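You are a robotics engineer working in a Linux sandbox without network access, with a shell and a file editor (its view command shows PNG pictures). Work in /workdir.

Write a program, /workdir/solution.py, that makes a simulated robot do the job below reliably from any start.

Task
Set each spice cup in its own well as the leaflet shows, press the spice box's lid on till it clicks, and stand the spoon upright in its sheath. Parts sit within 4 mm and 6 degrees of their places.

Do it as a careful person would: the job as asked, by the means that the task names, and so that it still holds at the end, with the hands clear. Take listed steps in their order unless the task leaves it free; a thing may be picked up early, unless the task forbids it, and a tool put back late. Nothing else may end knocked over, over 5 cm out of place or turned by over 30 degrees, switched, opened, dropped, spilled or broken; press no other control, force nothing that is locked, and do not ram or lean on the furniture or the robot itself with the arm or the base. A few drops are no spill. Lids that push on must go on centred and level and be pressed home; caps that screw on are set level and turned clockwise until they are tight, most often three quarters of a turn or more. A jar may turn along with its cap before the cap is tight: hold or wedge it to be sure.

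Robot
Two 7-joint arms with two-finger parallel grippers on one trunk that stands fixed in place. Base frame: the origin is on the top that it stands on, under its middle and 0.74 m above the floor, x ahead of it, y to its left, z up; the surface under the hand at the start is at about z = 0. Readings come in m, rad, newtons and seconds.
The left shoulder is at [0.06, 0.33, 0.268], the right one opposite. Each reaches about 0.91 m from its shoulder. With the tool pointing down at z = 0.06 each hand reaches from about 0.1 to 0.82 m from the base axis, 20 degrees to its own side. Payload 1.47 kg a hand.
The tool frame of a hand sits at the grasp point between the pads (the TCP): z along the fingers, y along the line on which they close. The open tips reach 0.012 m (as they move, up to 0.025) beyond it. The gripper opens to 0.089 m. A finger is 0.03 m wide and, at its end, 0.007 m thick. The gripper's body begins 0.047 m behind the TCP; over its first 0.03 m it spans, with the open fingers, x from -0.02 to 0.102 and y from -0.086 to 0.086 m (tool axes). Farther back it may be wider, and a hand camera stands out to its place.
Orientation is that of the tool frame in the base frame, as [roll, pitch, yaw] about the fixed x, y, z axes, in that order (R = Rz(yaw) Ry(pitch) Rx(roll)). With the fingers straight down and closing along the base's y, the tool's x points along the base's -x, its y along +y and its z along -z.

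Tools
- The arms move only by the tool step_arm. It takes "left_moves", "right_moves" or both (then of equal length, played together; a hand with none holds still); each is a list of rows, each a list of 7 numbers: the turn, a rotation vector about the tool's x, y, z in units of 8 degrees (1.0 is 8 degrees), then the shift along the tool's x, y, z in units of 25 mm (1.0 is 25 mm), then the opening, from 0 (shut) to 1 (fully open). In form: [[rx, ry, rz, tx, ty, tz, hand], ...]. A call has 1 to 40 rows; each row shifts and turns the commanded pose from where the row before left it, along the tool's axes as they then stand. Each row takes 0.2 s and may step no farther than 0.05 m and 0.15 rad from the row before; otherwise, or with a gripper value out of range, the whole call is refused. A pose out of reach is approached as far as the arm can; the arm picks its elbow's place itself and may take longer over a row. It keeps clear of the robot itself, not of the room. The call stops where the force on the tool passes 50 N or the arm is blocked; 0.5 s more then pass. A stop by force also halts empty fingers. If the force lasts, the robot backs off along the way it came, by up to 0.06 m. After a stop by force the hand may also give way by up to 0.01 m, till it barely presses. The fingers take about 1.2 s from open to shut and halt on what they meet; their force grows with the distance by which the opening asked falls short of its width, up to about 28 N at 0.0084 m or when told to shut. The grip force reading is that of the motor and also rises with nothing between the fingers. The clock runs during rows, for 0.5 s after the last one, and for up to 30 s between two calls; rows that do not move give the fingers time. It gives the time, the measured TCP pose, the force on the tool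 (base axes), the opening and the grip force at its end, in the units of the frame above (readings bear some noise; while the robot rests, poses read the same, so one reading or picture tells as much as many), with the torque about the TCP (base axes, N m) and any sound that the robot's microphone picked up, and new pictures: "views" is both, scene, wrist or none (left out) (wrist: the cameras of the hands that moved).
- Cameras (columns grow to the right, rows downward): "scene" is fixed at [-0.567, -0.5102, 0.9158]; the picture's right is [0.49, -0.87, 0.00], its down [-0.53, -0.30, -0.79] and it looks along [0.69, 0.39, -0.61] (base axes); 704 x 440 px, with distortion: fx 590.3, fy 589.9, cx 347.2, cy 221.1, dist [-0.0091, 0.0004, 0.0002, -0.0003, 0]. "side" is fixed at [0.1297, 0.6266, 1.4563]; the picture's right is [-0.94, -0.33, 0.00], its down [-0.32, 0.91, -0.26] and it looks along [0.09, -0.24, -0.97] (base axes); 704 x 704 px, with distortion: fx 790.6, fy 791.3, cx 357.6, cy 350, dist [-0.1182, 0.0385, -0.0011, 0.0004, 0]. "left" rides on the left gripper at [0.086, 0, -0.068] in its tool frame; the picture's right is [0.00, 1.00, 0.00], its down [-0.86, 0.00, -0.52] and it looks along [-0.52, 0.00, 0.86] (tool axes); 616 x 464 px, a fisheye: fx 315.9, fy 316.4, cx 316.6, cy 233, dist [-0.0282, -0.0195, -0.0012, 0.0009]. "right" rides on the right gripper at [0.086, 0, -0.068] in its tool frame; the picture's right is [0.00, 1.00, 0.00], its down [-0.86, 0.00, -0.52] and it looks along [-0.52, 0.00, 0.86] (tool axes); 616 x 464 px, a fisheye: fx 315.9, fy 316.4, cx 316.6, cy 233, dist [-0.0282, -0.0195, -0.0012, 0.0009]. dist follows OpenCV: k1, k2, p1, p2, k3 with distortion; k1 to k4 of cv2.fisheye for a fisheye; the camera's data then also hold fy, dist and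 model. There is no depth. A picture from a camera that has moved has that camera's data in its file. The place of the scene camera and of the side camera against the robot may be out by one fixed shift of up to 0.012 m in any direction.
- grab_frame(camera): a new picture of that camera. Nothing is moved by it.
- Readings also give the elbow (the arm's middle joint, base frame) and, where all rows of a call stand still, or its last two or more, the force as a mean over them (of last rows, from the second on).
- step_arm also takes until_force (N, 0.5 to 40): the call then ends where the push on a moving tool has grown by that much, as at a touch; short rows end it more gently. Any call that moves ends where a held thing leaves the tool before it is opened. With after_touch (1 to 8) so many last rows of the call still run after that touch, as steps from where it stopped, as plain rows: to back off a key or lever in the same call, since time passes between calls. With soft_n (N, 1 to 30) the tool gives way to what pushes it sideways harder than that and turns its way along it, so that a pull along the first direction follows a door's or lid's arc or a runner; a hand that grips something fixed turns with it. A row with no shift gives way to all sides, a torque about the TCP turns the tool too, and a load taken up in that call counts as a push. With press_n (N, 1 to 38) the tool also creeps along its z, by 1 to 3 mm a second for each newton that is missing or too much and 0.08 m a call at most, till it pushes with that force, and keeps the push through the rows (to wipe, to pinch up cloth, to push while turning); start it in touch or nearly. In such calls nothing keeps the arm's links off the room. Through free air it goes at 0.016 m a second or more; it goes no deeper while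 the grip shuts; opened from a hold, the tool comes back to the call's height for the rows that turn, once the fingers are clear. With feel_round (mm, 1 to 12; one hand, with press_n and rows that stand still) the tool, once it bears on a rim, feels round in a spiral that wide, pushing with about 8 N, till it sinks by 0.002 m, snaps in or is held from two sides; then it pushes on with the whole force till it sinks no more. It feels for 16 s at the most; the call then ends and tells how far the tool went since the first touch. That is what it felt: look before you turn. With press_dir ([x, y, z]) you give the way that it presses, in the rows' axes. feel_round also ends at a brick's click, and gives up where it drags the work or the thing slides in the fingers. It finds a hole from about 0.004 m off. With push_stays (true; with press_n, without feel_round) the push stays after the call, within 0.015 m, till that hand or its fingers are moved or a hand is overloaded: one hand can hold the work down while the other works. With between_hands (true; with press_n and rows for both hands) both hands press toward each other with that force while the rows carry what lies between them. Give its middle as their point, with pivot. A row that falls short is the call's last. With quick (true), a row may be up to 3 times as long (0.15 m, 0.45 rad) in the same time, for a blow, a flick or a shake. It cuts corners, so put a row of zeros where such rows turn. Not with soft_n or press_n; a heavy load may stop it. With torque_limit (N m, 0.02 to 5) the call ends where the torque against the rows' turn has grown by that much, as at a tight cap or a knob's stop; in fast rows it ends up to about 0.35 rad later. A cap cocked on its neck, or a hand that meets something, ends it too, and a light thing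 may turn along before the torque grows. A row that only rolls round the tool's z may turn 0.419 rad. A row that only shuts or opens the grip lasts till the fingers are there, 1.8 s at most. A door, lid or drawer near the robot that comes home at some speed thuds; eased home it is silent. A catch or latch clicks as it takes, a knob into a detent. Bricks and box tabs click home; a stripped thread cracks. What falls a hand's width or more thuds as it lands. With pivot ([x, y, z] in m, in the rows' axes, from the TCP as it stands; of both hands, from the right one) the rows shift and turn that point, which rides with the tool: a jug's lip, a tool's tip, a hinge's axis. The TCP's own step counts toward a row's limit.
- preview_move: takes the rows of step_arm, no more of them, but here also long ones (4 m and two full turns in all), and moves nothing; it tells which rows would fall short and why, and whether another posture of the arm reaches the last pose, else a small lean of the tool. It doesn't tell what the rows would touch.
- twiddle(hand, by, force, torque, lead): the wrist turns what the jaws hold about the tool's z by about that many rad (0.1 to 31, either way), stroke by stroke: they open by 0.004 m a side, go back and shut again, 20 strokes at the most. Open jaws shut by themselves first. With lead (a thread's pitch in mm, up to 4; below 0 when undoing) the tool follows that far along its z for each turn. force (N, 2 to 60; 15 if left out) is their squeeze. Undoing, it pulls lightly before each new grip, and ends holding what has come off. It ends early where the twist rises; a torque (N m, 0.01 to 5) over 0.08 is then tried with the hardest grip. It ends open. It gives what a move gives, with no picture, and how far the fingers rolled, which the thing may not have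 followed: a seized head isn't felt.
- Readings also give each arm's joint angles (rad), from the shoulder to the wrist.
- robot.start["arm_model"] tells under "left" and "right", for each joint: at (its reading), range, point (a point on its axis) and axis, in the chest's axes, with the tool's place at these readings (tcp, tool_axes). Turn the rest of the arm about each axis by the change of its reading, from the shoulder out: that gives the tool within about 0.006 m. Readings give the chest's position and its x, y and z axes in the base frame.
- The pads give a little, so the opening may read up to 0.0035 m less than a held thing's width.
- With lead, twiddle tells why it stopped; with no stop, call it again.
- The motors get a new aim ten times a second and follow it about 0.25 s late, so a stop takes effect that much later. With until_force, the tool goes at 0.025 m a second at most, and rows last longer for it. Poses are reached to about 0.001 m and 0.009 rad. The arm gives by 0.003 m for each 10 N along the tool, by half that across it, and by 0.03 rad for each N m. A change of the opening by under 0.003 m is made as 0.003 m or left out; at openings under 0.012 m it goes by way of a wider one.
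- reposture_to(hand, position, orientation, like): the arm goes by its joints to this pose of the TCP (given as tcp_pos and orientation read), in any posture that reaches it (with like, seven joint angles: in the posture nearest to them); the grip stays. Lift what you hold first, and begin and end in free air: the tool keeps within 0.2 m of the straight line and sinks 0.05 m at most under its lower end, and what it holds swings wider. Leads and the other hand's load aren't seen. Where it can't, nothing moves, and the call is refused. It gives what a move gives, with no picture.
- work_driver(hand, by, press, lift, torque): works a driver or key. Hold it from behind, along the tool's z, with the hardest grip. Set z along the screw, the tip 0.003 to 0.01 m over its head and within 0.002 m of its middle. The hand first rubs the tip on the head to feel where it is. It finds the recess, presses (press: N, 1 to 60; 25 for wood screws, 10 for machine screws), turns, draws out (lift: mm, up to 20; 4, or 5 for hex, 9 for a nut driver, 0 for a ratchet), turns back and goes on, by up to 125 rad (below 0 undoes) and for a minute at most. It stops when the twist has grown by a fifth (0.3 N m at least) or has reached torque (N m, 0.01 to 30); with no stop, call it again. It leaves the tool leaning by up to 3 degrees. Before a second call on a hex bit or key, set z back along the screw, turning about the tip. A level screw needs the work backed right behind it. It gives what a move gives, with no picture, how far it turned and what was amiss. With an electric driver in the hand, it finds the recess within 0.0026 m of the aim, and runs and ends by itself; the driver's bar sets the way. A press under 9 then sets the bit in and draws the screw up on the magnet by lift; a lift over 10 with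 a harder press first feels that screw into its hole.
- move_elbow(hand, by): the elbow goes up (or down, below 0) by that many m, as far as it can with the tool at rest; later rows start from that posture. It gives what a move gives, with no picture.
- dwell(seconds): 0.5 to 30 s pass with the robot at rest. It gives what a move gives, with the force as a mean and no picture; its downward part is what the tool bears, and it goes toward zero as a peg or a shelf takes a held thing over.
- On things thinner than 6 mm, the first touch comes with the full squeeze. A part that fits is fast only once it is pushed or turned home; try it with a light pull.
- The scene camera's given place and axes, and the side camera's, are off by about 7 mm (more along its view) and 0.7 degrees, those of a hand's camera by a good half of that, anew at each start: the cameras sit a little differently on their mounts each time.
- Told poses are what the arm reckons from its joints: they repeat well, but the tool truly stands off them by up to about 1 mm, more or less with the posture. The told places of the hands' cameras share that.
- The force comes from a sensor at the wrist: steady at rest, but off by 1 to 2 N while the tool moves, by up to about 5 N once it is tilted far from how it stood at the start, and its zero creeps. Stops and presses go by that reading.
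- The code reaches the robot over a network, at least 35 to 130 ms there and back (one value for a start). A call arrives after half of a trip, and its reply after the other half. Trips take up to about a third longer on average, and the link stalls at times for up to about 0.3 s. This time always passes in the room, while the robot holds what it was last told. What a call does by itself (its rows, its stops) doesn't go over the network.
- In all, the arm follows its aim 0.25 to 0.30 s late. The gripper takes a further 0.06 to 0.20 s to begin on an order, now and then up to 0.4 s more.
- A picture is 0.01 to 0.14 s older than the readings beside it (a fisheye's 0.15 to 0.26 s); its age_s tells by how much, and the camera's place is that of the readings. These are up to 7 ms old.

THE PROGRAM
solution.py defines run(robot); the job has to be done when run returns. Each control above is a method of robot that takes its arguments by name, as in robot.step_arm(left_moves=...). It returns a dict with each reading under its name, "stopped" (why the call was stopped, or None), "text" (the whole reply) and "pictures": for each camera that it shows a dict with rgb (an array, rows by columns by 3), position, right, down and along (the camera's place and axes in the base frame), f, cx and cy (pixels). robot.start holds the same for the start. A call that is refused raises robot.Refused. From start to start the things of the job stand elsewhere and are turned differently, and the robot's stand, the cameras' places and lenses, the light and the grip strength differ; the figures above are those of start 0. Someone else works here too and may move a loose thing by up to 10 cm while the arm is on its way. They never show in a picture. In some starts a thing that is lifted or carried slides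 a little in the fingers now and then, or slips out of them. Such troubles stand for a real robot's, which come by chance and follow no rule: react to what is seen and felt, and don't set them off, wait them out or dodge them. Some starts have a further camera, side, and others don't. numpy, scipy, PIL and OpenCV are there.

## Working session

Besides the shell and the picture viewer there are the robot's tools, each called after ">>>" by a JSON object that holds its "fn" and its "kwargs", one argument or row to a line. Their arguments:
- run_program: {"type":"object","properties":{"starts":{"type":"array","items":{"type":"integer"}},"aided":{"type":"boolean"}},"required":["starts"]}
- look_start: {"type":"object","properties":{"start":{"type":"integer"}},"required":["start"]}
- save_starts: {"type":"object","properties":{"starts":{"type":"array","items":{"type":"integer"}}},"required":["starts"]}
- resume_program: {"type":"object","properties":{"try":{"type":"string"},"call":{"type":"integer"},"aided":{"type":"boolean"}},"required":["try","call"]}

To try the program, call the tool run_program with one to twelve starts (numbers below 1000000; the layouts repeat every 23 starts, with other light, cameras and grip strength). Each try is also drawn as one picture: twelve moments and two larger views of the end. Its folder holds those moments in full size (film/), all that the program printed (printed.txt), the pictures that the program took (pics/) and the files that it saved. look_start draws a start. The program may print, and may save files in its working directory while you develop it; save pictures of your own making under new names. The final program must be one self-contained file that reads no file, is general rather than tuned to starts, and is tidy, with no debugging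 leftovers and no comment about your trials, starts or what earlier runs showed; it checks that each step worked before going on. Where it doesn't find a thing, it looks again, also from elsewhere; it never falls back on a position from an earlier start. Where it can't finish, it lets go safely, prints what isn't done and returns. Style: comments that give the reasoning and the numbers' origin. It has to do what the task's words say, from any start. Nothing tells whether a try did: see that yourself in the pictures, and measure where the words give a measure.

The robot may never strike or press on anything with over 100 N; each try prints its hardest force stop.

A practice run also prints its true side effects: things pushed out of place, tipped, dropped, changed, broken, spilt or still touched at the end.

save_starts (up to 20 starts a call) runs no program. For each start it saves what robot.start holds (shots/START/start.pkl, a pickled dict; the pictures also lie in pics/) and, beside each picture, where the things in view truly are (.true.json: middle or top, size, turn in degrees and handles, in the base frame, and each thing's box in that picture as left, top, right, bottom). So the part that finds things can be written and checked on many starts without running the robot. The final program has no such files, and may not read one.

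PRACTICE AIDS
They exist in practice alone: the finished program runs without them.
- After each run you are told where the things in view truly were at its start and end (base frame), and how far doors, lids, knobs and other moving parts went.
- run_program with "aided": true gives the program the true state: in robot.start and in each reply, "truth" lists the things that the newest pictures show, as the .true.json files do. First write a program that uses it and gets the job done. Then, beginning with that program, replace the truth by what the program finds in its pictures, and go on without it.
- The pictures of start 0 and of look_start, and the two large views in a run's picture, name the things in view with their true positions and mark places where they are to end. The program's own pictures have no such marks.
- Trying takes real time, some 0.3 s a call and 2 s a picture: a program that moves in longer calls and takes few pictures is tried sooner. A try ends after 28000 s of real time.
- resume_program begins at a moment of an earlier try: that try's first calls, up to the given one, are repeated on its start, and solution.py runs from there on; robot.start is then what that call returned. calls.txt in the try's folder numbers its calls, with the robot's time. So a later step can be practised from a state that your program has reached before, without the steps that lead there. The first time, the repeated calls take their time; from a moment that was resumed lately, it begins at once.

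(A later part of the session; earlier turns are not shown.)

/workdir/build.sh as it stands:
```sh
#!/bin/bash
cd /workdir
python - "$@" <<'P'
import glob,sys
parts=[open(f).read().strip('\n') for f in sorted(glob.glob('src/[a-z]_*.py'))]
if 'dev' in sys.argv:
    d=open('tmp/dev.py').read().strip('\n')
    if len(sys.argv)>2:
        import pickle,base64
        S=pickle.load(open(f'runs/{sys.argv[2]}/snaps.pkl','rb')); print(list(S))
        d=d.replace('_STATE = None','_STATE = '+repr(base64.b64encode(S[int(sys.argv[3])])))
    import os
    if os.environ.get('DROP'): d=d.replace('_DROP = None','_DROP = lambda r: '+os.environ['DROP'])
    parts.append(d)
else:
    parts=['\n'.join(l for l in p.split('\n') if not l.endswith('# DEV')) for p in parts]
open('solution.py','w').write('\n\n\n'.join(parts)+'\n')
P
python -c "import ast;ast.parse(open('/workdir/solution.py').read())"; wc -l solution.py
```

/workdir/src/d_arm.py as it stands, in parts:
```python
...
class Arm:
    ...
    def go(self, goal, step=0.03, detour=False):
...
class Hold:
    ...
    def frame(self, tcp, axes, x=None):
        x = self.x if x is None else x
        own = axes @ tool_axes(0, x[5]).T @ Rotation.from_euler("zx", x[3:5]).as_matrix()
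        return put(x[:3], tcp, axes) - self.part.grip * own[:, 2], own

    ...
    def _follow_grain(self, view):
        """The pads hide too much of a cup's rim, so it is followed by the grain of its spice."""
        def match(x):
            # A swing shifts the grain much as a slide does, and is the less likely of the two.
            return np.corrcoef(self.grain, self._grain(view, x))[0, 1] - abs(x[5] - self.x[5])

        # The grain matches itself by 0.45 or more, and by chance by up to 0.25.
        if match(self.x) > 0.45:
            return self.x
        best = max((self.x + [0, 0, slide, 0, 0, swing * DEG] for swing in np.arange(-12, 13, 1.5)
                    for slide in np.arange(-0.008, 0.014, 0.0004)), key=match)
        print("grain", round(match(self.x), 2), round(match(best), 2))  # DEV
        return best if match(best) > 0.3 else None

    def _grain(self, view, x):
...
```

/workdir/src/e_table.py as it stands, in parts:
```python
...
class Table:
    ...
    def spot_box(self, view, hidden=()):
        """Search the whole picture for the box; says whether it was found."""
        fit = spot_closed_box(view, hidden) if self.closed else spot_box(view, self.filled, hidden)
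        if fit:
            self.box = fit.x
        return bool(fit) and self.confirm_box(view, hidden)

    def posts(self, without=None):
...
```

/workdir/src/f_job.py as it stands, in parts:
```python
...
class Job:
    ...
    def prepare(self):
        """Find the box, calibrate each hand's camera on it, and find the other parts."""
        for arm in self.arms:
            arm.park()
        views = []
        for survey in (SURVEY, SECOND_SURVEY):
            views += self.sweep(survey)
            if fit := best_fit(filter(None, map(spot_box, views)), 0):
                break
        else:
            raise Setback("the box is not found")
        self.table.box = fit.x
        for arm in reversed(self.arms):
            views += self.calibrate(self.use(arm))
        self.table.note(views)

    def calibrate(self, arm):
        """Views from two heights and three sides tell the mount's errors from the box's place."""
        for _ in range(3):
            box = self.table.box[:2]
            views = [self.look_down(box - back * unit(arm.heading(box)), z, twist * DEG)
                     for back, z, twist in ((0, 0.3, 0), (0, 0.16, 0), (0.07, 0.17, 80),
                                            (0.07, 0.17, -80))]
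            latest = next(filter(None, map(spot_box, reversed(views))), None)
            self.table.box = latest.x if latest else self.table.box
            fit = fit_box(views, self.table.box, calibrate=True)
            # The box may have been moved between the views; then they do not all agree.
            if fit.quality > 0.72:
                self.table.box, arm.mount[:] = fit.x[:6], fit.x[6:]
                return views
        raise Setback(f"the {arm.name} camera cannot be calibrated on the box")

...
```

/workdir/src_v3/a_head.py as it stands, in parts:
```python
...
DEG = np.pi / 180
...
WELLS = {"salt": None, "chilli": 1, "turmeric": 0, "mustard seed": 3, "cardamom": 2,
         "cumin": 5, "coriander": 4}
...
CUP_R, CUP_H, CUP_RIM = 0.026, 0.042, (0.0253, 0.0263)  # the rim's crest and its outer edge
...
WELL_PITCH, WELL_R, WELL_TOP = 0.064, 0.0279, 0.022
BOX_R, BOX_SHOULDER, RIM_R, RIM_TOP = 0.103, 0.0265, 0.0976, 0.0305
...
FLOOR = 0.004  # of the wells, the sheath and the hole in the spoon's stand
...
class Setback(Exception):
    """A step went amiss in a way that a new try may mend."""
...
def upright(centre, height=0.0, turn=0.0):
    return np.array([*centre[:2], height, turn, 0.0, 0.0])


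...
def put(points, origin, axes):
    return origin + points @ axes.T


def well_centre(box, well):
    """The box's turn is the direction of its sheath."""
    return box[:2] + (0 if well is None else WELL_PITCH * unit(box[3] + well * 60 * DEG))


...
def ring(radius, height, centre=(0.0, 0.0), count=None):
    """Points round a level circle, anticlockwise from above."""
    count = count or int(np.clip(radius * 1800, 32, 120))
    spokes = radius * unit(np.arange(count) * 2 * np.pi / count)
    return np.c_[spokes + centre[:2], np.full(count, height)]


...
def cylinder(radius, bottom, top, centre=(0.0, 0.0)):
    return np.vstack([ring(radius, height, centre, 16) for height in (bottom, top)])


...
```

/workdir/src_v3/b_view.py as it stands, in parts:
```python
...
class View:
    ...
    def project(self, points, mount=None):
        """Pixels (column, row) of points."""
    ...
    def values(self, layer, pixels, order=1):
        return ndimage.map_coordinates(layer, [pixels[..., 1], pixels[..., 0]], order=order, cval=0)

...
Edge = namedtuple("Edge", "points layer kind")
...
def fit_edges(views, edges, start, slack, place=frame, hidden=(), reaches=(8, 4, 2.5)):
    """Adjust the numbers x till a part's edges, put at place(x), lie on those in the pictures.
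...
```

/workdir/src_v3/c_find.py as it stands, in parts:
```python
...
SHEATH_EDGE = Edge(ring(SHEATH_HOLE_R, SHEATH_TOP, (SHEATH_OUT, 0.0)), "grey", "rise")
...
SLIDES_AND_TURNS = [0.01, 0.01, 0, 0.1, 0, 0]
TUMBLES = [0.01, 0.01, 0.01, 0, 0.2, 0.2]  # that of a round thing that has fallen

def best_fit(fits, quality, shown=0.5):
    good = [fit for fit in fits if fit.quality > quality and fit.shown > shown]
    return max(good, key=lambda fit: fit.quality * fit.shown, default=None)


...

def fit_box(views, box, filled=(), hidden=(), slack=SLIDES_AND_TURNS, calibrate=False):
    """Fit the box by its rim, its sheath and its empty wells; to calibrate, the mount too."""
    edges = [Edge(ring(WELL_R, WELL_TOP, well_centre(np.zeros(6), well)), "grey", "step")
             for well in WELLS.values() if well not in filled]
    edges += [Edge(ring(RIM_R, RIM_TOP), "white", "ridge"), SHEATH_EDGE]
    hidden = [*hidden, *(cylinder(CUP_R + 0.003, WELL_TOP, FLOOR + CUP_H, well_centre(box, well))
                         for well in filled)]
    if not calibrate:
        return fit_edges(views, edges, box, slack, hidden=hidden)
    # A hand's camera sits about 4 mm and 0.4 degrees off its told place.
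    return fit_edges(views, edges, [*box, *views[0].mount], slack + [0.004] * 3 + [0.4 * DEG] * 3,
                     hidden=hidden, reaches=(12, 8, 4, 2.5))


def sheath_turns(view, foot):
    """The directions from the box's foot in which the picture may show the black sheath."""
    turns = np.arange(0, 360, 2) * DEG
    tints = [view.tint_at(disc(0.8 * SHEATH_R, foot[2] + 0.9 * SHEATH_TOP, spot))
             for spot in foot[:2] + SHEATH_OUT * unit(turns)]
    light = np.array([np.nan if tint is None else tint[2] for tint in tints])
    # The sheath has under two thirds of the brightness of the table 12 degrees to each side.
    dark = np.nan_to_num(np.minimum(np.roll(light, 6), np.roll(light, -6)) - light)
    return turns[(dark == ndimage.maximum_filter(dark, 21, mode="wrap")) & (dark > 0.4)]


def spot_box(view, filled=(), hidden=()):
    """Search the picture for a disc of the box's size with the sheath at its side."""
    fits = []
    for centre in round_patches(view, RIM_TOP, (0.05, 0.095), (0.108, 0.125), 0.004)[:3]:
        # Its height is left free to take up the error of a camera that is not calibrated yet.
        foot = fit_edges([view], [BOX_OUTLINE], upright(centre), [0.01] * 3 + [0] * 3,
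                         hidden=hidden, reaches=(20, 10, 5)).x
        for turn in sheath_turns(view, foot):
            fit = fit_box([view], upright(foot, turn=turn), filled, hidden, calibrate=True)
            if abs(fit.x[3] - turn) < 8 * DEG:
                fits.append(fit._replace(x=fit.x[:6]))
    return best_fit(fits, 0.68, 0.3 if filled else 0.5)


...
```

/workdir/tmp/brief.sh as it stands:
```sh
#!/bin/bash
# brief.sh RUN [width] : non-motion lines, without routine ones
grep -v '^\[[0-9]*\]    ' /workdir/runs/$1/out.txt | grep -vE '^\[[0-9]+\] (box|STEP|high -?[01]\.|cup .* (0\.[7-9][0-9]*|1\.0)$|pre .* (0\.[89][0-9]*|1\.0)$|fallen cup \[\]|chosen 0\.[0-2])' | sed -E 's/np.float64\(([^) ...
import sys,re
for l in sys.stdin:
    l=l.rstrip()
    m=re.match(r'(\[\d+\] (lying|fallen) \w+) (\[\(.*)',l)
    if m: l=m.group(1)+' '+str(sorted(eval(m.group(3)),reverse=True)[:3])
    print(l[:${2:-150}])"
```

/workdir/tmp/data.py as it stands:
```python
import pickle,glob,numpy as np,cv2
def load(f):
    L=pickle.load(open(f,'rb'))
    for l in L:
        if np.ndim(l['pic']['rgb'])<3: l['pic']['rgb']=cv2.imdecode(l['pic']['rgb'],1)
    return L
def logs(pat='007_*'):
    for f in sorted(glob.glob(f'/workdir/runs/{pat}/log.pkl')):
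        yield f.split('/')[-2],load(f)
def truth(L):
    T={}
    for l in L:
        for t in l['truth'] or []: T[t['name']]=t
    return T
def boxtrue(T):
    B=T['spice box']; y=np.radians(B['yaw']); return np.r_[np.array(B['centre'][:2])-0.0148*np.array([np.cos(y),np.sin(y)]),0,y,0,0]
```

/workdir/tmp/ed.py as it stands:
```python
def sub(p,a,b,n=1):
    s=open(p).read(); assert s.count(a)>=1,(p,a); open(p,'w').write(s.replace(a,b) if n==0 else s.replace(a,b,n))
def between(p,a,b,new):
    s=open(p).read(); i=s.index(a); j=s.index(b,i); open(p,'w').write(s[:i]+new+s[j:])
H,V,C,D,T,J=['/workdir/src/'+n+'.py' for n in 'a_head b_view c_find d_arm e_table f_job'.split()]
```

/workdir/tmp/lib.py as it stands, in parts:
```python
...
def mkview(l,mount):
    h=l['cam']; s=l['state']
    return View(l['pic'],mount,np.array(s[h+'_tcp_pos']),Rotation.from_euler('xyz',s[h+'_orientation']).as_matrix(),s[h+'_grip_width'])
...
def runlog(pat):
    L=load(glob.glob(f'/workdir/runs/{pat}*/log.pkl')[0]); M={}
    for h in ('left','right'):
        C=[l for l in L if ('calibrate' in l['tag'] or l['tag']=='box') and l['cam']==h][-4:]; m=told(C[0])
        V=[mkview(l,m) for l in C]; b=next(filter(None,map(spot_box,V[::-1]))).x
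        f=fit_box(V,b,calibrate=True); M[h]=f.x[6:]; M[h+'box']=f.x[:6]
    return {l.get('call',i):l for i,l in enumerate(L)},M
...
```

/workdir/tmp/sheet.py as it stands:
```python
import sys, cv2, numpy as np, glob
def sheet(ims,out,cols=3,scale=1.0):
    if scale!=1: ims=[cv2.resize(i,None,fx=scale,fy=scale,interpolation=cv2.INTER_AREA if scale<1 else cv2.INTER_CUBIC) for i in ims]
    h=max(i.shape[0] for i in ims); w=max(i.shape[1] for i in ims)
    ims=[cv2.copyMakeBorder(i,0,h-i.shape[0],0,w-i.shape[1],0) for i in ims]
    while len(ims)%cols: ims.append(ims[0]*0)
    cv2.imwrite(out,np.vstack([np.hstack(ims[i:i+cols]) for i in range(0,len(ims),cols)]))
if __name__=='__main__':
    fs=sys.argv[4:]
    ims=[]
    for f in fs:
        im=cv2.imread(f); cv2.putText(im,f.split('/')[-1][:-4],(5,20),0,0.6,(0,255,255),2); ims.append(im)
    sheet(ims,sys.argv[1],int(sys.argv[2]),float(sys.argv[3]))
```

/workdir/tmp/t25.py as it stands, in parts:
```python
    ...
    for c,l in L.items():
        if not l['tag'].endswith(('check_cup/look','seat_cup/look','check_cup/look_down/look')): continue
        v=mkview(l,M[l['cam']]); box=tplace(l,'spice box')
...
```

```bash
cd /workdir; PYTHONPATH=tmp python - <<'E'
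from ed import *
between(C,"def fit_box(","def sheath_turns(",'''def fit_box(views, box, filled=(), hidden=(), slack=CALIBRATES):
    """Fit the box by its rim, its sheath and its empty wells; to calibrate, the mount too."""
    edges = [Edge(ring(WELL_R, WELL_TOP, well_centre(np.zeros(6), well)), "grey", "step")
             for well in WELLS.values() if well not in filled]
    edges += [Edge(ring(RIM_R, RIM_TOP), "white", "ridge"), SHEATH_EDGE]
    hidden = [*hidden, *(cylinder(CUP_R + 0.003, WELL_TOP, FLOOR + CUP_H, well_centre(box, well))
                         for well in filled)]
    reaches = (12, 8, 4, 2.5) if slack is CALIBRATES else (8, 4, 2.5)
    return fit_edges(views, edges, box, slack, hidden=hidden, reaches=reaches)


''')
sub(C,'''TUMBLES = [''','''# The box's slack and that of a hand's camera, which is about 4 mm and 0.4 degrees off its told place.
CALIBRATES = SLIDES_AND_TURNS + [0.004] * 3 + [0.4 * DEG] * 3
TUMBLES = [''')
sub(C,'''            fit = fit_box([view], upright(foot, turn=turn), filled, hidden, calibrate=True)
            if abs(fit.x[3] - turn) < 8 * DEG:
                fits.append(fit._replace(x=fit.x[:6]))
    return best_fit(fits, 0.68, 0.3 if filled else 0.5)
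''','''            fit = fit_box([view], np.r_[upright(foot, turn=turn), view.mount], filled, hidden)
            if abs(fit.x[3] - turn) < 8 * DEG:
                fits.append(fit)
    return best_fit(fits, 0.68, 0.3 if filled else 0.5)


def fit_mount(views):
    """Fit the box and the camera's mount to several views; None if too few show the box.

    The fit to a single view mixes up the two, but does tell where the box is in that picture.
    Making these agree first leaves the fit to the edges only a short way to go.
    """
    spotted = [(view, fit.x) for view in views if (fit := spot_box(view))]
    if len(spotted) < 2:
        return None
    start = np.r_[spotted[-1][1][:6], views[0].mount]

    def drawn(view, x):
        return view.project(put(ring(RIM_R, RIM_TOP, count=6), *frame(x)), x[6:]).ravel()

    def terms(y):
        return np.hstack([y, *(drawn(view, start + y * CALIBRATES) - drawn(view, x)
                               for view, x in spotted)])

    return fit_box(views, start + least_squares(terms, np.zeros(12)).x * CALIBRATES)
''')
sub(T,'''        if fit:
            self.box = fit.x
''','''        if fit:
            self.box = fit.x[:6]
''')
sub(J,"        self.table.box = fit.x\n        for arm in reversed","        self.table.box = fit.x[:6]\n        for arm in reversed")
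between(J,"            latest = next(","        raise Setback(f\"the {arm.name} camera",'''            fit = fit_mount(views)
            print("calibrate", fit and round(fit.quality, 2))  # DEV
            # The box may have been moved between the views; then they do not all agree.
            if fit and fit.quality > 0.72:
                self.table.box, arm.mount[:] = fit.x[:6], fit.x[6:]
                return views
            if latest := next(filter(None, map(spot_box, reversed(views))), None):
                self.table.box = latest.x[:6]
''')
E
cd tmp; sed -i 's/b=next(filter(None,map(spot_box,V\[::-1\]))).x$//; s/f=fit_box(V,b,calibrate=True); M\[h\]/f=fit_mount(V); M[h]/' lib.py; sed -n '/^def runlog/,/^def tplace/p' lib.py
cat > cal3.py <<'E'
from lib import *
import lib,time; lib.print=lambda *a:None
from multiprocessing import Pool
R=pickle.load(open('cal.pkl','rb'))
def one(i):
    r=R[i]; g=np.random.default_rng(i); e=g.normal(size=6)*np.array([3.4]*3+[5]*3)*1e-3*1.8
    m=r['mount']+e; V=[mkview(l,m) for l in r['logs']]; f=fit_mount(V)
    return i,(e*1e3).round(),f and (round(float(f.quality),2),round(float(np.linalg.norm(f.x[6:9]-r['mount'][:3])*1e3),2))
if __name__=='__main__':
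    O=Pool(2).map(one,range(len(R)))
    print(sum(bool(o) and o[0]>.72 and o[1]<1 for *_,o in O),max(o[1] for *_,o in O if o))
    for x in O:
        if not x[2] or x[2][0]<.75 or x[2][1]>.3: print(*x)
E
time python cal3.py
```

```text
def runlog(pat):
    L=load(glob.glob(f'/workdir/runs/{pat}*/log.pkl')[0]); M={}
    for h in ('left','right'):
        C=[l for l in L if ('calibrate' in l['tag'] or l['tag']=='box') and l['cam']==h][-4:]; m=told(C[0])
        V=[mkview(l,m) for l in C]; 
        f=fit_mount(V); M[h]=f.x[6:]; M[h+'box']=f.x[:6]
    return {l.get('call',i):l for i,l in enumerate(L)},M
def tplace(l,name):
48 0.06
real	0m44.649s
user	1m24.273s
sys	0m0.988s
```

```bash
cd /workdir; grep "^\[\(14[89]\|15[0-7]\)\]    " runs/033_start115/out.txt | sed -E 's/seat_cup\/fetch\///' | cut -c1-200; sed -n '/^\[16[6-9]\]/,/^\[190\]/p' runs/033_start122/out.txt | sed -E 's/seat_cup\///; s/J=\[[^]]*\]//' | cut -c1-130; cd tmp; cat fal.py; python - <<'E'
from data import *
L=load('/workdir/runs/033_start115/log.pkl')
for l in L:
    if 120<l['call']<183:
        for t in l['truth']:
            if t['name']=='salt cup': print(l['call'],{k:t[k] for k in t if k not in('name','box')}); break
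E
```

```text
[148]    approach/rise/go l t=329.5 p=[0.3257, 0.4121, 0.1702] w=0.0888 F=[-0.2, 0.3, 0.0] J=[-0.5, -0.6, 0.2, 2.8, 0.2, 1.0, 1.9]  
[149]    approach/travel/square_up l t=330.6 p=[0.3251, 0.4121, 0.1703] w=0.0888 F=[-0.2, 0.1, -0.1] J=[-0.3, -0.6, 0.0, 2.8, 0.0, 1.0, 2.0]  
[150]    approach/travel/go l t=335.0 p=[0.3405, 0.359, 0.1701] w=0.0888 F=[-0.4, 0.0, -0.5] J=[0.2, -0.6, -0.3, 2.7, -0.2, 1.0, 0.2]  
[151]    approach/square_up l t=336.2 p=[0.3402, 0.3591, 0.1701] w=0.0888 F=[-0.4, 0.0, -0.1] J=[-0.1, -0.6, -0.0, 2.8, 0.0, 1.0, 0.0]  
[153]    approach/go l t=338.0 p=[0.4156, 0.3678, 0.1379] w=0.0699 F=[-0.6, 0.2, -0.1] J=[-0.1, 0.1, -0.0, 2.2, 0.0, 1.3, -0.0]  
[154]    take/go l t=339.5 p=[0.3908, 0.366, 0.085] w=0.0699 F=[-0.2, -0.2, -0.3] J=[-0.1, 0.1, -0.0, 2.3, -0.0, 1.1, 0.0]  
[155]    take/feel l t=342.1 p=[0.3813, 0.3645, 0.0643] w=0.0699 F=[-0.4, 0.1, -0.1] J=[-0.1, 0.1, -0.0, 2.4, 0.0, 1.1, -0.0] stopped in row 10 (left hand): the force on the tool changed by as much as
[156]    search/look_near/rise/go l t=343.5 p=[0.4123, 0.3686, 0.1334] w=0.0699 F=[-0.3, -0.1, -0.5] J=[-0.1, 0.1, -0.0, 2.2, 0.0, 1.3, -0.0]  
[157]    search/look_near/rise/go l t=345.6 p=[0.4138, 0.3677, 0.3295] w=0.0699 F=[-0.5, 0.0, -0.4] J=[-0.1, -0.4, -0.0, 2.2, -0.0, 1.4, 0.0]  
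[166]    fetch/take/feel r t=291.6 p=[0.1593, -0.089, 0.0465] w=0.0705 F=[0.4, 0.3, 0.0]   
[167]    fetch/take/grip r t=293.6 p=[0.1592, -0.089, 0.0467] w=0.0516 F=[0.4, 0.2, 0.4]   
[168]    fetch/take/look r t=294.4 p=[0.1592, -0.089, 0.0467] w=0.0516 F=[0.5, 0.2, 0.6]   
[169]    put_home/carry/lift/go r t=296.0 p=[0.1591, -0.0892, 0.1048] w=0.0513 F=[0.5, 0.5, -0.9]   
[170]    put_home/carry/go r t=300.0 p=[0.3652, 0.1706, 0.105] w=0.0513 F=[0.4, 0.4, -0.8]   
[171]    put_home/look r t=300.9 p=[0.3649, 0.1702, 0.1046] w=0.0513 F=[0.2, 0.3, -0.7]   
[171] grain 0.27 0.28
[171] Setback: the turmeric cannot be made out in the hand.
[172] chosen 0.31 0 0 -0.0005060869632792911 0.07
[173]    set_aside/carry/lift/go r t=302.7 p=[0.3649, 0.1702, 0.1046] w=0.0513 F=[0.1, 0.2, -0.7]   
[174]    set_aside/carry/go r t=306.6 p=[0.191, -0.0907, 0.1038] w=0.0513 F=[0.4, 0.4, -0.7]   
[175]    set_aside/go r t=307.8 p=[0.1902, -0.0901, 0.0817] w=0.0513 F=[0.3, 0.4, -0.4]   
[176]    set_aside/lower/feel r t=311.3 p=[0.1904, -0.0896, 0.0471] w=0.0513 F=[0.5, -0.1, 0.5]  stopped in row 14 (right hand): t
[176] high 0.4
[177]    set_aside/let_go/grip r t=312.5 p=[0.1904, -0.0896, 0.047] w=0.0699 F=[0.2, 0.2, 0.0]   
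[178]    set_aside/let_go/go r t=314.1 p=[0.1908, -0.0897, 0.0774] w=0.0699 F=[0.2, 0.3, 0.2]   
[178] STEP 4
[179]    fetch/approach/rise/go r t=315.6 p=[0.1902, -0.0898, 0.14] w=0.0699 F=[0.3, 0.6, 0.1]   
[180]    fetch/approach/rise/go r t=316.4 p=[0.1904, -0.0895, 0.1697] w=0.0699 F=[0.5, 0.6, 0.0]   
[181]    fetch/approach/travel/go r t=317.2 p=[0.1893, -0.0901, 0.1695] w=0.0699 F=[0.3, 0.2, 0.0]   
[182] chosen 0.0 0 0 0.0 0.07
[183]    fetch/approach/go r t=318.4 p=[0.1904, -0.0899, 0.1572] w=0.0699 F=[0.5, 0.3, 0.2]   
[184]    fetch/look r t=319.3 p=[0.19, -0.0899, 0.1569] w=0.0699 F=[0.4, 0.3, 0.2]   
[185]    fetch/take/go r t=321.4 p=[0.1913, -0.0895, 0.0794] w=0.0699 F=[0.3, 0.3, 0.1]   
[186]    fetch/take/look r t=322.2 p=[0.1911, -0.0895, 0.0796] w=0.0699 F=[0.4, 0.3, 0.1]   
[186] pre turmeric [-0.1 -0.2] 0.98
[187]    fetch/take/feel r t=325.1 p=[0.1905, -0.0903, 0.0464] w=0.0699 F=[0.4, 0.2, 0.2]   
[188]    fetch/take/grip r t=327.1 p=[0.1907, -0.0901, 0.0467] w=0.0513 F=[0.3, 0.2, 0.2]   
[189]    fetch/take/look r t=327.9 p=[0.1907, -0.0901, 0.0467] w=0.0513 F=[0.2, 0.4, 0.4]   
[190]    put_home/carry/lift/go r t=329.4 p=[0.1903, -0.0908, 0.1046] w=0.0513 F=[0.4, 0.2, -0.5]   
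# fal.py RUN name calls... : zoomed crops round the true place of a part
import sys
from lib import *
ims=[]
for spec in sys.argv[1:]:
    run,name,rng=spec.split(':'); a,b=map(int,rng.split('-'))
    L,M=runlog(run); last=None
    for c,l in L.items():
        t=[t for t in l['truth'] or [] if t['name'].startswith(name)]
        if t: last=t[0]
        if a<=c<=b and last:
            v=mkview(l,M[l['cam']]); u=v.project(np.array(last['centre'])).astype(int); r=50
            u=np.clip(u,0,[615,463]); im=np.pad(v.picture['rgb'][:,:,::-1],((r,r),(r,r),(0,0)))[u[1]:u[1]+2*r,u[0]:u[0]+2*r]
            im=cv2.resize(im,None,fx=2,fy=2,interpolation=cv2.INTER_CUBIC); cv2.putText(im,f"{run[4:]} {c} t{last.get('tilt')}",(3,15),0,.5,(0,255,255),1); ims.append(im)
            if t: T=t[0]
    print(spec,T['centre'],T.get('tilt'))
sheet(ims,'/workdir/tmp/a.png',6,1.0)
123 {'centre': [0.361, 0.363, 0.026], 'size': [0.052, 0.051, 0.042], 'yaw': 95.0, 'tilt': 88, 'foot_top_z': [-0.002, 0.053]}
125 {'centre': [0.361, 0.363, 0.026], 'size': [0.052, 0.051, 0.042], 'yaw': 95.0, 'tilt': 88, 'foot_top_z': [-0.002, 0.053]}
127 {'centre': [0.361, 0.363, 0.026], 'size': [0.052, 0.051, 0.042], 'yaw': 95.0, 'tilt': 88, 'foot_top_z': [-0.002, 0.053]}
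130 {'centre': [0.361, 0.363, 0.026], 'size': [0.052, 0.051, 0.042], 'yaw': 95.0, 'tilt': 88, 'foot_top_z': [-0.002, 0.053]}
133 {'centre': [0.361, 0.363, 0.026], 'size': [0.052, 0.051, 0.042], 'yaw': 95.0, 'tilt': 88, 'foot_top_z': [-0.002, 0.053]}
135 {'centre': [0.361, 0.363, 0.026], 'size': [0.052, 0.051, 0.042], 'yaw': 95.0, 'tilt': 88, 'foot_top_z': [-0.002, 0.053]}
139 {'centre': [0.361, 0.363, 0.026], 'size': [0.052, 0.051, 0.042], 'yaw': 95.0, 'tilt': 88, 'foot_top_z': [-0.002, 0.053]}
142 {'centre': [0.361, 0.363, 0.026], 'size': [0.052, 0.051, 0.042], 'yaw': 95.0, 'tilt': 88, 'foot_top_z': [-0.002, 0.053]}
145 {'centre': [0.361, 0.363, 0.026], 'size': [0.052, 0.051, 0.042], 'yaw': 95.0, 'tilt': 88, 'foot_top_z': [-0.002, 0.053]}
147 {'centre': [0.361, 0.363, 0.026], 'size': [0.052, 0.051, 0.042], 'yaw': 95.0, 'tilt': 88, 'foot_top_z': [-0.002, 0.053]}
159 {'centre': [0.391, 0.425, 0.025], 'size': [0.052, 0.051, 0.042], 'yaw': 93.0, 'tilt': 89, 'foot_top_z': [-0.012, 0.061]}
161 {'centre': [0.391, 0.425, 0.025], 'size': [0.052, 0.051, 0.042], 'yaw': 93.0, 'tilt': 89, 'foot_top_z': [-0.012, 0.061]}
163 {'centre': [0.391, 0.425, 0.025], 'size': [0.052, 0.051, 0.042], 'yaw': 93.0, 'tilt': 89, 'foot_top_z': [-0.012, 0.061]}
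166 {'centre': [0.391, 0.425, 0.025], 'size': [0.052, 0.051, 0.042], 'yaw': 93.0, 'tilt': 89, 'foot_top_z': [-0.012, 0.061]}
168 {'centre': [0.391, 0.425, 0.025], 'size': [0.052, 0.051, 0.042], 'yaw': 93.0, 'tilt': 89, 'foot_top_z': [-0.012, 0.061]}
170 {'centre': [0.391, 0.425, 0.025], 'size': [0.052, 0.051, 0.042], 'yaw': 93.0, 'tilt': 89, 'foot_top_z': [-0.012, 0.061]}
174 {'centre': [0.391, 0.425, 0.025], 'size': [0.052, 0.051, 0.042], 'yaw': 93.0, 'tilt': 89, 'foot_top_z': [-0.012, 0.061]}
177 {'centre': [0.391, 0.425, 0.025], 'size': [0.052, 0.051, 0.042], 'yaw': 93.0, 'tilt': 89, 'foot_top_z': [-0.012, 0.061]}
179 {'centre': [0.391, 0.425, 0.025], 'size': [0.052, 0.051, 0.042], 'yaw': 93.0, 'tilt': 89, 'foot_top_z': [-0.012, 0.061]}
181 {'centre': [0.391, 0.425, 0.025], 'size': [0.052, 0.051, 0.042], 'yaw': 93.0, 'tilt': 89, 'foot_top_z': [-0.012, 0.061]}
```

```bash
cd /workdir; grep -h "\] grain" runs/02[6-9]*/out.txt runs/03*/out.txt | awk '{print $3"/"$4}' | tr '\n' ' '; PYTHONPATH=tmp python - <<'E'
from ed import *
sub(D,'''        # The grain matches itself by 0.45 or more, and by chance by up to 0.25.
''','''        # By chance the grain matches by up to 0.25, and a fine powder hardly matches itself better.
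''')
sub(D,'''        return best if match(best) > 0.3 else None
''','''        return best if match(best) > 0.3 or match(best) - match(self.x) < 0.05 else None
''')
E
DROP='{n:[(r.uniform(.05,1),r.uniform(-40,40),r.uniform(-25,25),r.uniform(-.02,.02),r.uniform(-.02,.02))] for n in WELLS if r.random()<.5}' ./build.sh dev
```

```text
0.4/0.4 0.36/0.36 -0.12/0.49 0.44/0.44 0.41/0.41 -0.02/0.84 0.43/0.45 0.41/0.41 0.43/0.43 0.4/0.4 0.04/0.79 0.44/0.44 0.4/0.4 0.08/0.75 0.0/0.87 -0.04/0.86 -0.08/0.66 0.38/0.44 0.43/0.43 0.27/0.28 1880 solution.py
```

>>> {"fn": "run_program", "kwargs": {
  "starts": [121,123,124,125,126,127,128,129],
  "aided": true
}}

```text
start 121: the program ran to its end; ended at 147 s after 79 calls; force stops 0; side effects: none; picture: runs/034_start121/film.png
truly, at the start (base frame, m): spice box middle [0.364, 0.141, 0.02], turned -135.0 degrees; salt cup middle [0.422, 0.396, 0.021], turned 100.0 degrees; turmeric cup middle [0.204, 0.001, 0.021], turned -54.0 degrees; chilli cup middle [0.191, 0.289, 0.021], turned -86.0 degrees; cardamom cup middle [0.286, 0.356, 0.021], turned -52.0 degrees; mustard seed cup middle [0.274, -0.059, 0.021], turned -71.0 degrees; coriander cup middle [0.105, 0.207, 0.021], turned 103.0 degrees; cumin cup middle [0.149, 0.089, 0.021], turned 128.0 degrees; spice spoon middle [0.719, 0.421, 0.055], turned -106.0 degrees; spice box lid middle [0.585, 0.298, 0.027], turned -138.0 degrees; leaflet middle [0.567, -0.046, 0.133], turned -134.0 degrees
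truly, at the end (base frame, m): spice box middle [0.364, 0.141, 0.02], turned -135.0 degrees; salt cup middle [0.426, 0.275, 0.021], turned 76.0 degrees; turmeric cup middle [0.204, 0.001, 0.021], turned -54.0 degrees; chilli cup middle [0.191, 0.289, 0.021], turned -86.0 degrees; cardamom cup middle [0.286, 0.356, 0.021], turned -52.0 degrees; mustard seed cup middle [0.274, -0.059, 0.021], turned -71.0 degrees; coriander cup middle [0.105, 0.207, 0.021], turned 103.0 degrees; cumin cup middle [0.149, 0.089, 0.021], turned 128.0 degrees; spice spoon middle [0.719, 0.421, 0.055], turned -106.0 degrees; spice box lid middle [0.585, 0.298, 0.027], turned -138.0 degrees; second socket switch middle [0.316, -0.458, 0.407], turned to -7.0 degrees (shut -7.0, open 7.0); spoon stand middle [0.719, 0.421, 0.014], turned -106.0 degrees; leaflet middle [0.567, -0.046, 0.133], turned -134.0 degrees
truly, parts that move: second socket switch turns from -7 (shut) to 7 (open) degrees: -7 at the start, -7 to -7 on the way, -7 at the end
cpu 19 [73] Not done: setting the salt in its well; setting the chi 6 setbacks

start 123: the program ran to its end; ended at 1070 s after 558 calls; force stops 0; side effects: none; picture: runs/034_start123/film.png
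truly, at the start (base frame, m): spice box middle [0.376, 0.123, 0.02], turned -121.0 degrees; salt cup middle [0.411, 0.552, 0.021], turned 5.0 degrees; turmeric cup middle [0.281, -0.077, 0.021], turned -38.0 degrees; chilli cup middle [0.204, 0.217, 0.021], turned -134.0 degrees; cardamom cup middle [0.275, 0.443, 0.021], turned 40.0 degrees; mustard seed cup middle [0.249, 0.276, 0.021], turned -142.0 degrees; coriander cup middle [0.192, -0.112, 0.021], turned -179.0 degrees; cumin cup middle [0.236, -0.014, 0.021], turned 39.0 degrees; spice spoon middle [0.565, 0.527, 0.055], turned -169.0 degrees; spice box lid middle [0.591, 0.283, 0.027], turned -132.0 degrees; leaflet middle [0.593, -0.042, 0.133], turned -135.0 degrees; spoon stand middle [0.565, 0.527, 0.014], turned -169.0 degrees
truly, at the end (base frame, m): spice box middle [0.376, 0.123, 0.02], turned -121.0 degrees; salt cup middle [0.384, 0.136, 0.025], turned -33.0 degrees; turmeric cup middle [0.351, 0.081, 0.025], turned -72.0 degrees; chilli cup middle [0.415, 0.079, 0.025], turned -131.0 degrees; cardamom cup middle [0.449, 0.134, 0.025], turned 11.0 degrees; mustard seed cup middle [0.417, 0.19, 0.025], turned -62.0 degrees; coriander cup middle [0.354, 0.192, 0.025], turned -5.0 degrees; cumin cup middle [0.32, 0.137, 0.025], turned -143.0 degrees; spice spoon middle [0.32, 0.033, 0.055], turned -121.0 degrees; spice box lid middle [0.384, 0.136, 0.049], turned -164.0 degrees; second socket switch middle [0.316, -0.458, 0.407], turned to -7.0 degrees (shut -7.0, open 7.0)
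truly, parts that move: second socket switch turns from -7 (shut) to 7 (open) degrees: -7 at the start, -7 to -7 on the way, -7 at the end
cpu 76  5 setbacks

start 124: the program ran to its end; ended at 2143 s after 1058 calls; force stops 0; side effects: none; picture: runs/034_start124/film.png
truly, at the start (base frame, m): spice box middle [0.391, 0.15, 0.02], turned -141.0 degrees; salt cup middle [0.588, 0.62, 0.021], turned -104.0 degrees; turmeric cup middle [0.294, -0.067, 0.021], turned 117.0 degrees; chilli cup middle [0.12, 0.018, 0.021], turned -132.0 degrees; cardamom cup middle [0.356, 0.443, 0.021], turned 20.0 degrees; mustard seed cup middle [0.267, 0.275, 0.021], turned -89.0 degrees; coriander cup middle [0.18, 0.087, 0.021], turned 9.0 degrees; cumin cup middle [0.253, 0.008, 0.021], turned 156.0 degrees; spice spoon middle [0.476, 0.49, 0.055], turned -161.0 degrees; spice box lid middle [0.598, 0.3, 0.027], turned -135.0 degrees; leaflet middle [0.56, -0.043, 0.133], turned -135.0 degrees; spoon stand middle [0.476, 0.49, 0.014], turned -161.0 degrees
truly, at the end (base frame, m): spice box middle [0.391, 0.15, 0.02], turned -141.0 degrees; salt cup middle [0.402, 0.159, 0.025], turned -161.0 degrees; turmeric cup middle [0.294, -0.067, 0.021], turned 117.0 degrees; chilli cup middle [-0.042, 0.251, 0.026], turned 124.0 degrees; cardamom cup middle [0.356, 0.443, 0.021], turned 20.0 degrees; mustard seed cup middle [0.267, 0.275, 0.021], turned -89.0 degrees; coriander cup middle [0.187, 0.106, 0.021], turned 20.0 degrees; cumin cup middle [0.253, 0.008, 0.021], turned 156.0 degrees; spice spoon middle [0.476, 0.49, 0.055], turned -161.0 degrees; spice box lid middle [0.598, 0.3, 0.027], turned -135.0 degrees; second socket switch middle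 [0.316, -0.458, 0.407], turned to -7.0 degrees (shut -7.0, open 7.0); spoon stand middle [0.476, 0.49, 0.014], turned -161.0 degrees
truly, parts that move: second socket switch turns from -7 (shut) to 7 (open) degrees: -7 at the start, -7 to -7 on the way, -7 at the end
cpu 173 [1055] Not done: setting the chilli in its well; setting the 7 setbacks

start 125: the program ran to its end; ended at 575 s after 328 calls; force stops 0; side effects: none; picture: runs/034_start125/film.png
truly, at the start (base frame, m): spice box middle [0.345, 0.162, 0.02], turned 135.0 degrees; salt cup middle [0.394, 0.483, 0.021], turned 160.0 degrees; turmeric cup middle [0.043, 0.145, 0.021], turned -38.0 degrees; chilli cup middle [0.18, 0.055, 0.021], turned 167.0 degrees; cardamom cup middle [0.663, 0.406, 0.021], turned -48.0 degrees; mustard seed cup middle [0.087, -0.16, 0.021], turned 20.0 degrees; coriander cup middle [0.193, 0.325, 0.021], turned 70.0 degrees; cumin cup middle [0.219, -0.142, 0.021], turned 16.0 degrees; spice spoon middle [0.661, 0.501, 0.055], turned -145.0 degrees; spice box lid middle [0.55, 0.301, 0.027], turned -137.0 degrees; leaflet middle [0.557, -0.063, 0.133], turned -135.0 degrees; spoon stand middle [0.661, 0.501, 0.014], turned -145.0 degrees
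truly, at the end (base frame, m): spice box middle [0.345, 0.162, 0.02], turned 135.0 degrees; salt cup middle [0.355, 0.152, 0.025], turned 75.0 degrees; turmeric cup middle [0.31, 0.197, 0.025], turned 37.0 degrees; chilli cup middle [0.293, 0.134, 0.025], turned -122.0 degrees; cardamom cup middle [0.339, 0.091, 0.025], turned 178.0 degrees; mustard seed cup middle [0.4, 0.107, 0.025], turned 75.0 degrees; coriander cup middle [0.193, 0.325, 0.021], turned 70.0 degrees; cumin cup middle [0.265, -0.165, 0.021], turned 33.0 degrees; spice spoon middle [0.661, 0.501, 0.055], turned -145.0 degrees; spice box lid middle [0.55, 0.301, 0.027], turned -137.0 degrees; leaflet middle [0.557, -0.063, 0.133], turned -135.0 degrees
cpu 46 [322] Not done: setting the cumin in its well; setting the c 9 setbacks

start 126: the program ran to its end; ended at 1030 s after 527 calls; force stops 0; side effects: none; picture: runs/034_start126/film.png
truly, at the start (base frame, m): spice box middle [0.345, 0.175, 0.02], turned -136.0 degrees; salt cup middle [0.194, 0.254, 0.021], turned 113.0 degrees; turmeric cup middle [0.103, -0.162, 0.021], turned -69.0 degrees; chilli cup middle [0.203, 0.063, 0.021], turned -76.0 degrees; cardamom cup middle [0.425, 0.356, 0.021], turned 0.0 degrees; mustard seed cup middle [0.154, -0.077, 0.021], turned 3.0 degrees; coriander cup middle [0.333, -0.056, 0.021], turned 49.0 degrees; cumin cup middle [0.132, 0.141, 0.021], turned 66.0 degrees; spice spoon middle [0.571, 0.516, 0.055], turned -167.0 degrees; spice box lid middle [0.598, 0.3, 0.027], turned -135.0 degrees; leaflet middle [0.577, -0.043, 0.133], turned -133.0 degrees; spoon stand middle [0.571, 0.516, 0.014], turned -167.0 degrees
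truly, at the end (base frame, m): spice box middle [0.345, 0.175, 0.02], turned -136.0 degrees; salt cup middle [0.35, 0.207, 0.043], turned 111.0 degrees; turmeric cup middle [0.103, -0.162, 0.021], turned -69.0 degrees; chilli cup middle [0.203, 0.063, 0.021], turned -76.0 degrees; cardamom cup middle [0.425, 0.356, 0.021], turned 0.0 degrees; mustard seed cup middle [0.154, -0.077, 0.021], turned 3.0 degrees; coriander cup middle [0.333, -0.056, 0.021], turned 49.0 degrees; cumin cup middle [0.132, 0.141, 0.021], turned 66.0 degrees; spice spoon middle [0.571, 0.516, 0.055], turned -167.0 degrees; spice box lid middle [0.598, 0.3, 0.027], turned -135.0 degrees; second socket switch middle [0.316, -0.458, 0.407], turned to -7.0 degrees (shut -7.0, open 7.0)
truly, parts that move: second socket switch turns from -7 (shut) to 7 (open) degrees: -7 at the start, -7 to -7 on the way, -7 at the end
cpu 102 [523] Not done: setting the salt in its well; setting the ch 6 setbacks

start 127: the program ran to its end; ended at 1537 s after 762 calls; force stops 0; side effects: sp chilli is still touched; picture: runs/034_start127/film.png
truly, at the start (base frame, m): spice box middle [0.4, 0.14, 0.02], turned -132.0 degrees; salt cup middle [0.371, 0.473, 0.021], turned -8.0 degrees; turmeric cup middle [0.073, -0.142, 0.021], turned -1.0 degrees; chilli cup middle [0.351, -0.066, 0.021], turned -35.0 degrees; cardamom cup middle [0.197, 0.268, 0.021], turned 128.0 degrees; mustard seed cup middle [0.193, -0.029, 0.021], turned -118.0 degrees; coriander cup middle [0.144, 0.057, 0.021], turned -8.0 degrees; cumin cup middle [0.075, 0.176, 0.021], turned -11.0 degrees; spice spoon middle [0.607, 0.541, 0.055], turned -98.0 degrees; spice box lid middle [0.607, 0.298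, 0.027], turned -135.0 degrees; leaflet middle [0.56, -0.069, 0.133], turned -136.0 degrees; spoon stand middle [0.607, 0.541, 0.014], turned -98.0 degrees
truly, at the end (base frame, m): spice box middle [0.4, 0.14, 0.02], turned -132.0 degrees; salt cup middle [0.41, 0.15, 0.025], turned -74.0 degrees; turmeric cup middle [0.073, -0.142, 0.021], turned -1.0 degrees; chilli cup middle [0.02, -0.416, 0.015], turned -146.0 degrees; cardamom cup middle [0.197, 0.268, 0.021], turned 128.0 degrees; mustard seed cup middle [0.193, -0.029, 0.021], turned -118.0 degrees; coriander cup middle [0.144, 0.057, 0.021], turned -8.0 degrees; cumin cup middle [0.075, 0.176, 0.021], turned -11.0 degrees; spice spoon middle [0.607, 0.541, 0.055], turned -98.0 degrees; spice box lid middle [0.607, 0.298, 0.027], turned -135.0 degrees; second socket switch middle [0.316, -0.458, 0.407], turned to -7.0 degrees (shut -7.0, open 7.0)
truly, parts that move: second socket switch turns from -7 (shut) to 7 (open) degrees: -7 at the start, -7 to -7 on the way, -7 at the end
cpu 138 [759] Not done: setting the chilli in its well; setting the  7 setbacks

start 128: the program ran to its end; ended at 567 s after 251 calls; force stops 0; side effects: none; picture: runs/034_start128/film.png
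truly, at the start (base frame, m): spice box middle [0.429, 0.149, 0.02], turned -119.0 degrees; salt cup middle [0.338, 0.332, 0.021], turned 162.0 degrees; turmeric cup middle [0.308, 0.011, 0.021], turned -135.0 degrees; chilli cup middle [0.175, 0.036, 0.021], turned -38.0 degrees; cardamom cup middle [0.379, 0.521, 0.021], turned -15.0 degrees; mustard seed cup middle [0.043, -0.149, 0.021], turned -165.0 degrees; coriander cup middle [0.176, 0.241, 0.021], turned -68.0 degrees; cumin cup middle [0.083, 0.054, 0.021], turned -149.0 degrees; spice spoon middle [0.504, 0.432, 0.055], turned -164.0 degrees; spice box lid middle [0.642, 0.321, 0.027], turned -140.0 degrees; leaflet middle [0.593, -0.042, 0.133], turned -135.0 degrees; spoon stand middle [0.504, 0.432, 0.014], turned -164.0 degrees
truly, at the end (base frame, m): spice box middle [0.429, 0.149, 0.02], turned -119.0 degrees; salt cup middle [0.436, 0.162, 0.025], turned 135.0 degrees; turmeric cup middle [0.308, 0.011, 0.021], turned -135.0 degrees; chilli cup middle [0.47, 0.107, 0.034], turned -29.0 degrees; cardamom cup middle [0.379, 0.521, 0.021], turned -15.0 degrees; mustard seed cup middle [0.043, -0.149, 0.021], turned -165.0 degrees; coriander cup middle [0.176, 0.241, 0.021], turned -68.0 degrees; cumin cup middle [0.083, 0.054, 0.021], turned -149.0 degrees; spice spoon middle [0.504, 0.432, 0.055], turned -164.0 degrees; spice box lid middle [0.642, 0.321, 0.027], turned -140.0 degrees; second socket switch middle [0.316, -0.458, 0.407], turned to -7.0 degrees (shut -7.0, open 7.0)
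truly, parts that move: second socket switch turns from -7 (shut) to 7 (open) degrees: -7 at the start, -7 to -7 on the way, -7 at the end
cpu 64 [247] Not done: setting the chilli in its well; setting the  6 setbacks

start 129: the program ran to its end; ended at 608 s after 356 calls; force stops 0; side effects: none; picture: runs/034_start129/film.png
truly, at the start (base frame, m): spice box middle [0.373, 0.126, 0.02], turned -137.0 degrees; salt cup middle [0.485, 0.537, 0.021], turned -108.0 degrees; turmeric cup middle [0.09, -0.161, 0.021], turned -110.0 degrees; chilli cup middle [0.251, 0.012, 0.021], turned 50.0 degrees; cardamom cup middle [0.288, 0.326, 0.021], turned -14.0 degrees; mustard seed cup middle [0.27, -0.136, 0.021], turned 45.0 degrees; coriander cup middle [0.136, 0.142, 0.021], turned 106.0 degrees; cumin cup middle [0.143, -0.076, 0.021], turned -119.0 degrees; spice spoon middle [0.623, 0.507, 0.055], turned -140.0 degrees; spice box lid middle [0.566, 0.306, 0.027], turned -140.0 degrees; leaflet middle [0.536, -0.074, 0.133], turned -136.0 degrees; spoon stand middle [0.623, 0.507, 0.014], turned -140.0 degrees
truly, at the end (base frame, m): spice box middle [0.373, 0.126, 0.02], turned -137.0 degrees; salt cup middle [0.385, 0.136, 0.025], turned -165.0 degrees; turmeric cup middle [0.337, 0.093, 0.025], turned 170.0 degrees; chilli cup middle [0.398, 0.073, 0.025], turned 71.0 degrees; cardamom cup middle [0.446, 0.117, 0.025], turned -32.0 degrees; mustard seed cup middle [0.43, 0.18, 0.025], turned 56.0 degrees; coriander cup middle [0.37, 0.198, 0.025], turned 96.0 degrees; cumin cup middle [0.323, 0.154, 0.025], turned -72.0 degrees; spice spoon middle [0.296, 0.054, 0.055], turned -137.0 degrees; spice box lid middle [0.384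, 0.136, 0.049], turned -169.0 degrees; second socket switch middle [0.316, -0.458, 0.407], turned to -7.0 degrees (shut -7.0, open 7.0)
truly, parts that move: second socket switch turns from -7 (shut) to 7 (open) degrees: -7 at the start, -7 to -7 on the way, -7 at the end
cpu 39  1 setbacks
```

```bash
cd /workdir; for s in 121 125 128; do echo "== $s"; tmp/brief.sh 034_start$s 130 | grep -v "fallen cup\|strays\|calibrate\|^.*hold " | tail -n 22; done; grep -h "preview" runs/034_start121/out.txt | cut -c1-220 | head -4
```

```text
== 121
[70] MOVED DROP salt 0.45 -35 -19 -0.009 -0.002
[73] Setback: the salt slipped out of the fingers.
[73] Setback: a move was refused: row 1 steps farther than a row can; nothing moved.
[73] Setback: a move was refused: row 1 steps farther than a row can; nothing moved.
[73] Setback: a move was refused: row 1 steps farther than a row can; nothing moved.
[73] Setback: a move was refused: row 1 steps farther than a row can; nothing moved.
[73] Setback: a move was refused: row 1 steps farther than a row can; nothing moved.
[73] Not done: setting the salt in its well; setting the chilli in its well; setting the turmeric in its well; setting the mustard
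== 125
[70] Setback: the salt slipped out of the fingers.
[83] pre salt [-0.3 -0.2] 0.79
[123] chosen 0.42 45 10 0.0 0.07
[150] Setback: the turmeric slipped out of the fingers.
[184] chosen 0.39 -15 10 0.0 0.07
[235] Setback: the cardamom slipped out of the fingers.
[251] MOVED fallen cardamom [0.5959 0.2815 0.0526] 0 0.99
[262] MOVED fallen cardamom [0.5962 0.2815 0.0525] 0 0.96
[319] MOVED DROP cumin 0.76 6 21 0.018 -0.008
[322] Setback: the cumin slipped out of the fingers.
[322] Setback: a move was refused: row 1 steps farther than a row can; nothing moved.
[322] Setback: a move was refused: row 1 steps farther than a row can; nothing moved.
[322] Setback: a move was refused: row 1 steps farther than a row can; nothing moved.
[322] Setback: a move was refused: row 1 steps farther than a row can; nothing moved.
[322] Setback: a move was refused: row 1 steps farther than a row can; nothing moved.
[322] Not done: setting the cumin in its well; setting the coriander in its well; pressing the lid on; standing the spoon in its s
== 128
[93] Setback: the chilli slipped out of the fingers.
[107] MOVED fallen chilli [0.469  0.1061 0.0342] 58 0.94
[116] MOVED fallen chilli [0.4685 0.106  0.0342] 58 0.91
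[119] chosen 6.55 55 25 0.0 0.07
[123] Setback: a finger met something at the chilli.
[138] MOVED fallen chilli [0.4684 0.1062 0.0343] 58 0.97
[147] MOVED fallen chilli [0.4684 0.1063 0.0344] 58 0.93
[150] chosen 7.05 55 25 0.0 0.07
[154] Setback: a finger met something at the chilli.
[169] MOVED fallen chilli [0.4689 0.106  0.0344] 58 0.94
[178] MOVED fallen chilli [0.4688 0.1063 0.0341] 58 0.97
[181] chosen 7.57 55 25 0.0 0.07
[185] Setback: a finger met something at the chilli.
[200] MOVED fallen chilli [0.4685 0.1062 0.0345] 58 0.94
[208] MOVED fallen chilli [0.4685 0.1061 0.0342] 58 0.94
[211] chosen 8.03 55 25 0.0 0.07
[215] Setback: a finger met something at the chilli.
[231] MOVED fallen chilli [0.4687 0.1061 0.0345] 58 0.97
[240] MOVED fallen chilli [0.4685 0.1062 0.0339] 58 0.9
[243] chosen 8.62 55 25 0.0 0.07
[247] Setback: a finger met something at the chilli.
[247] Not done: setting the chilli in its well; setting the turmeric in its well; setting the mustard seed in its well; setting th
```

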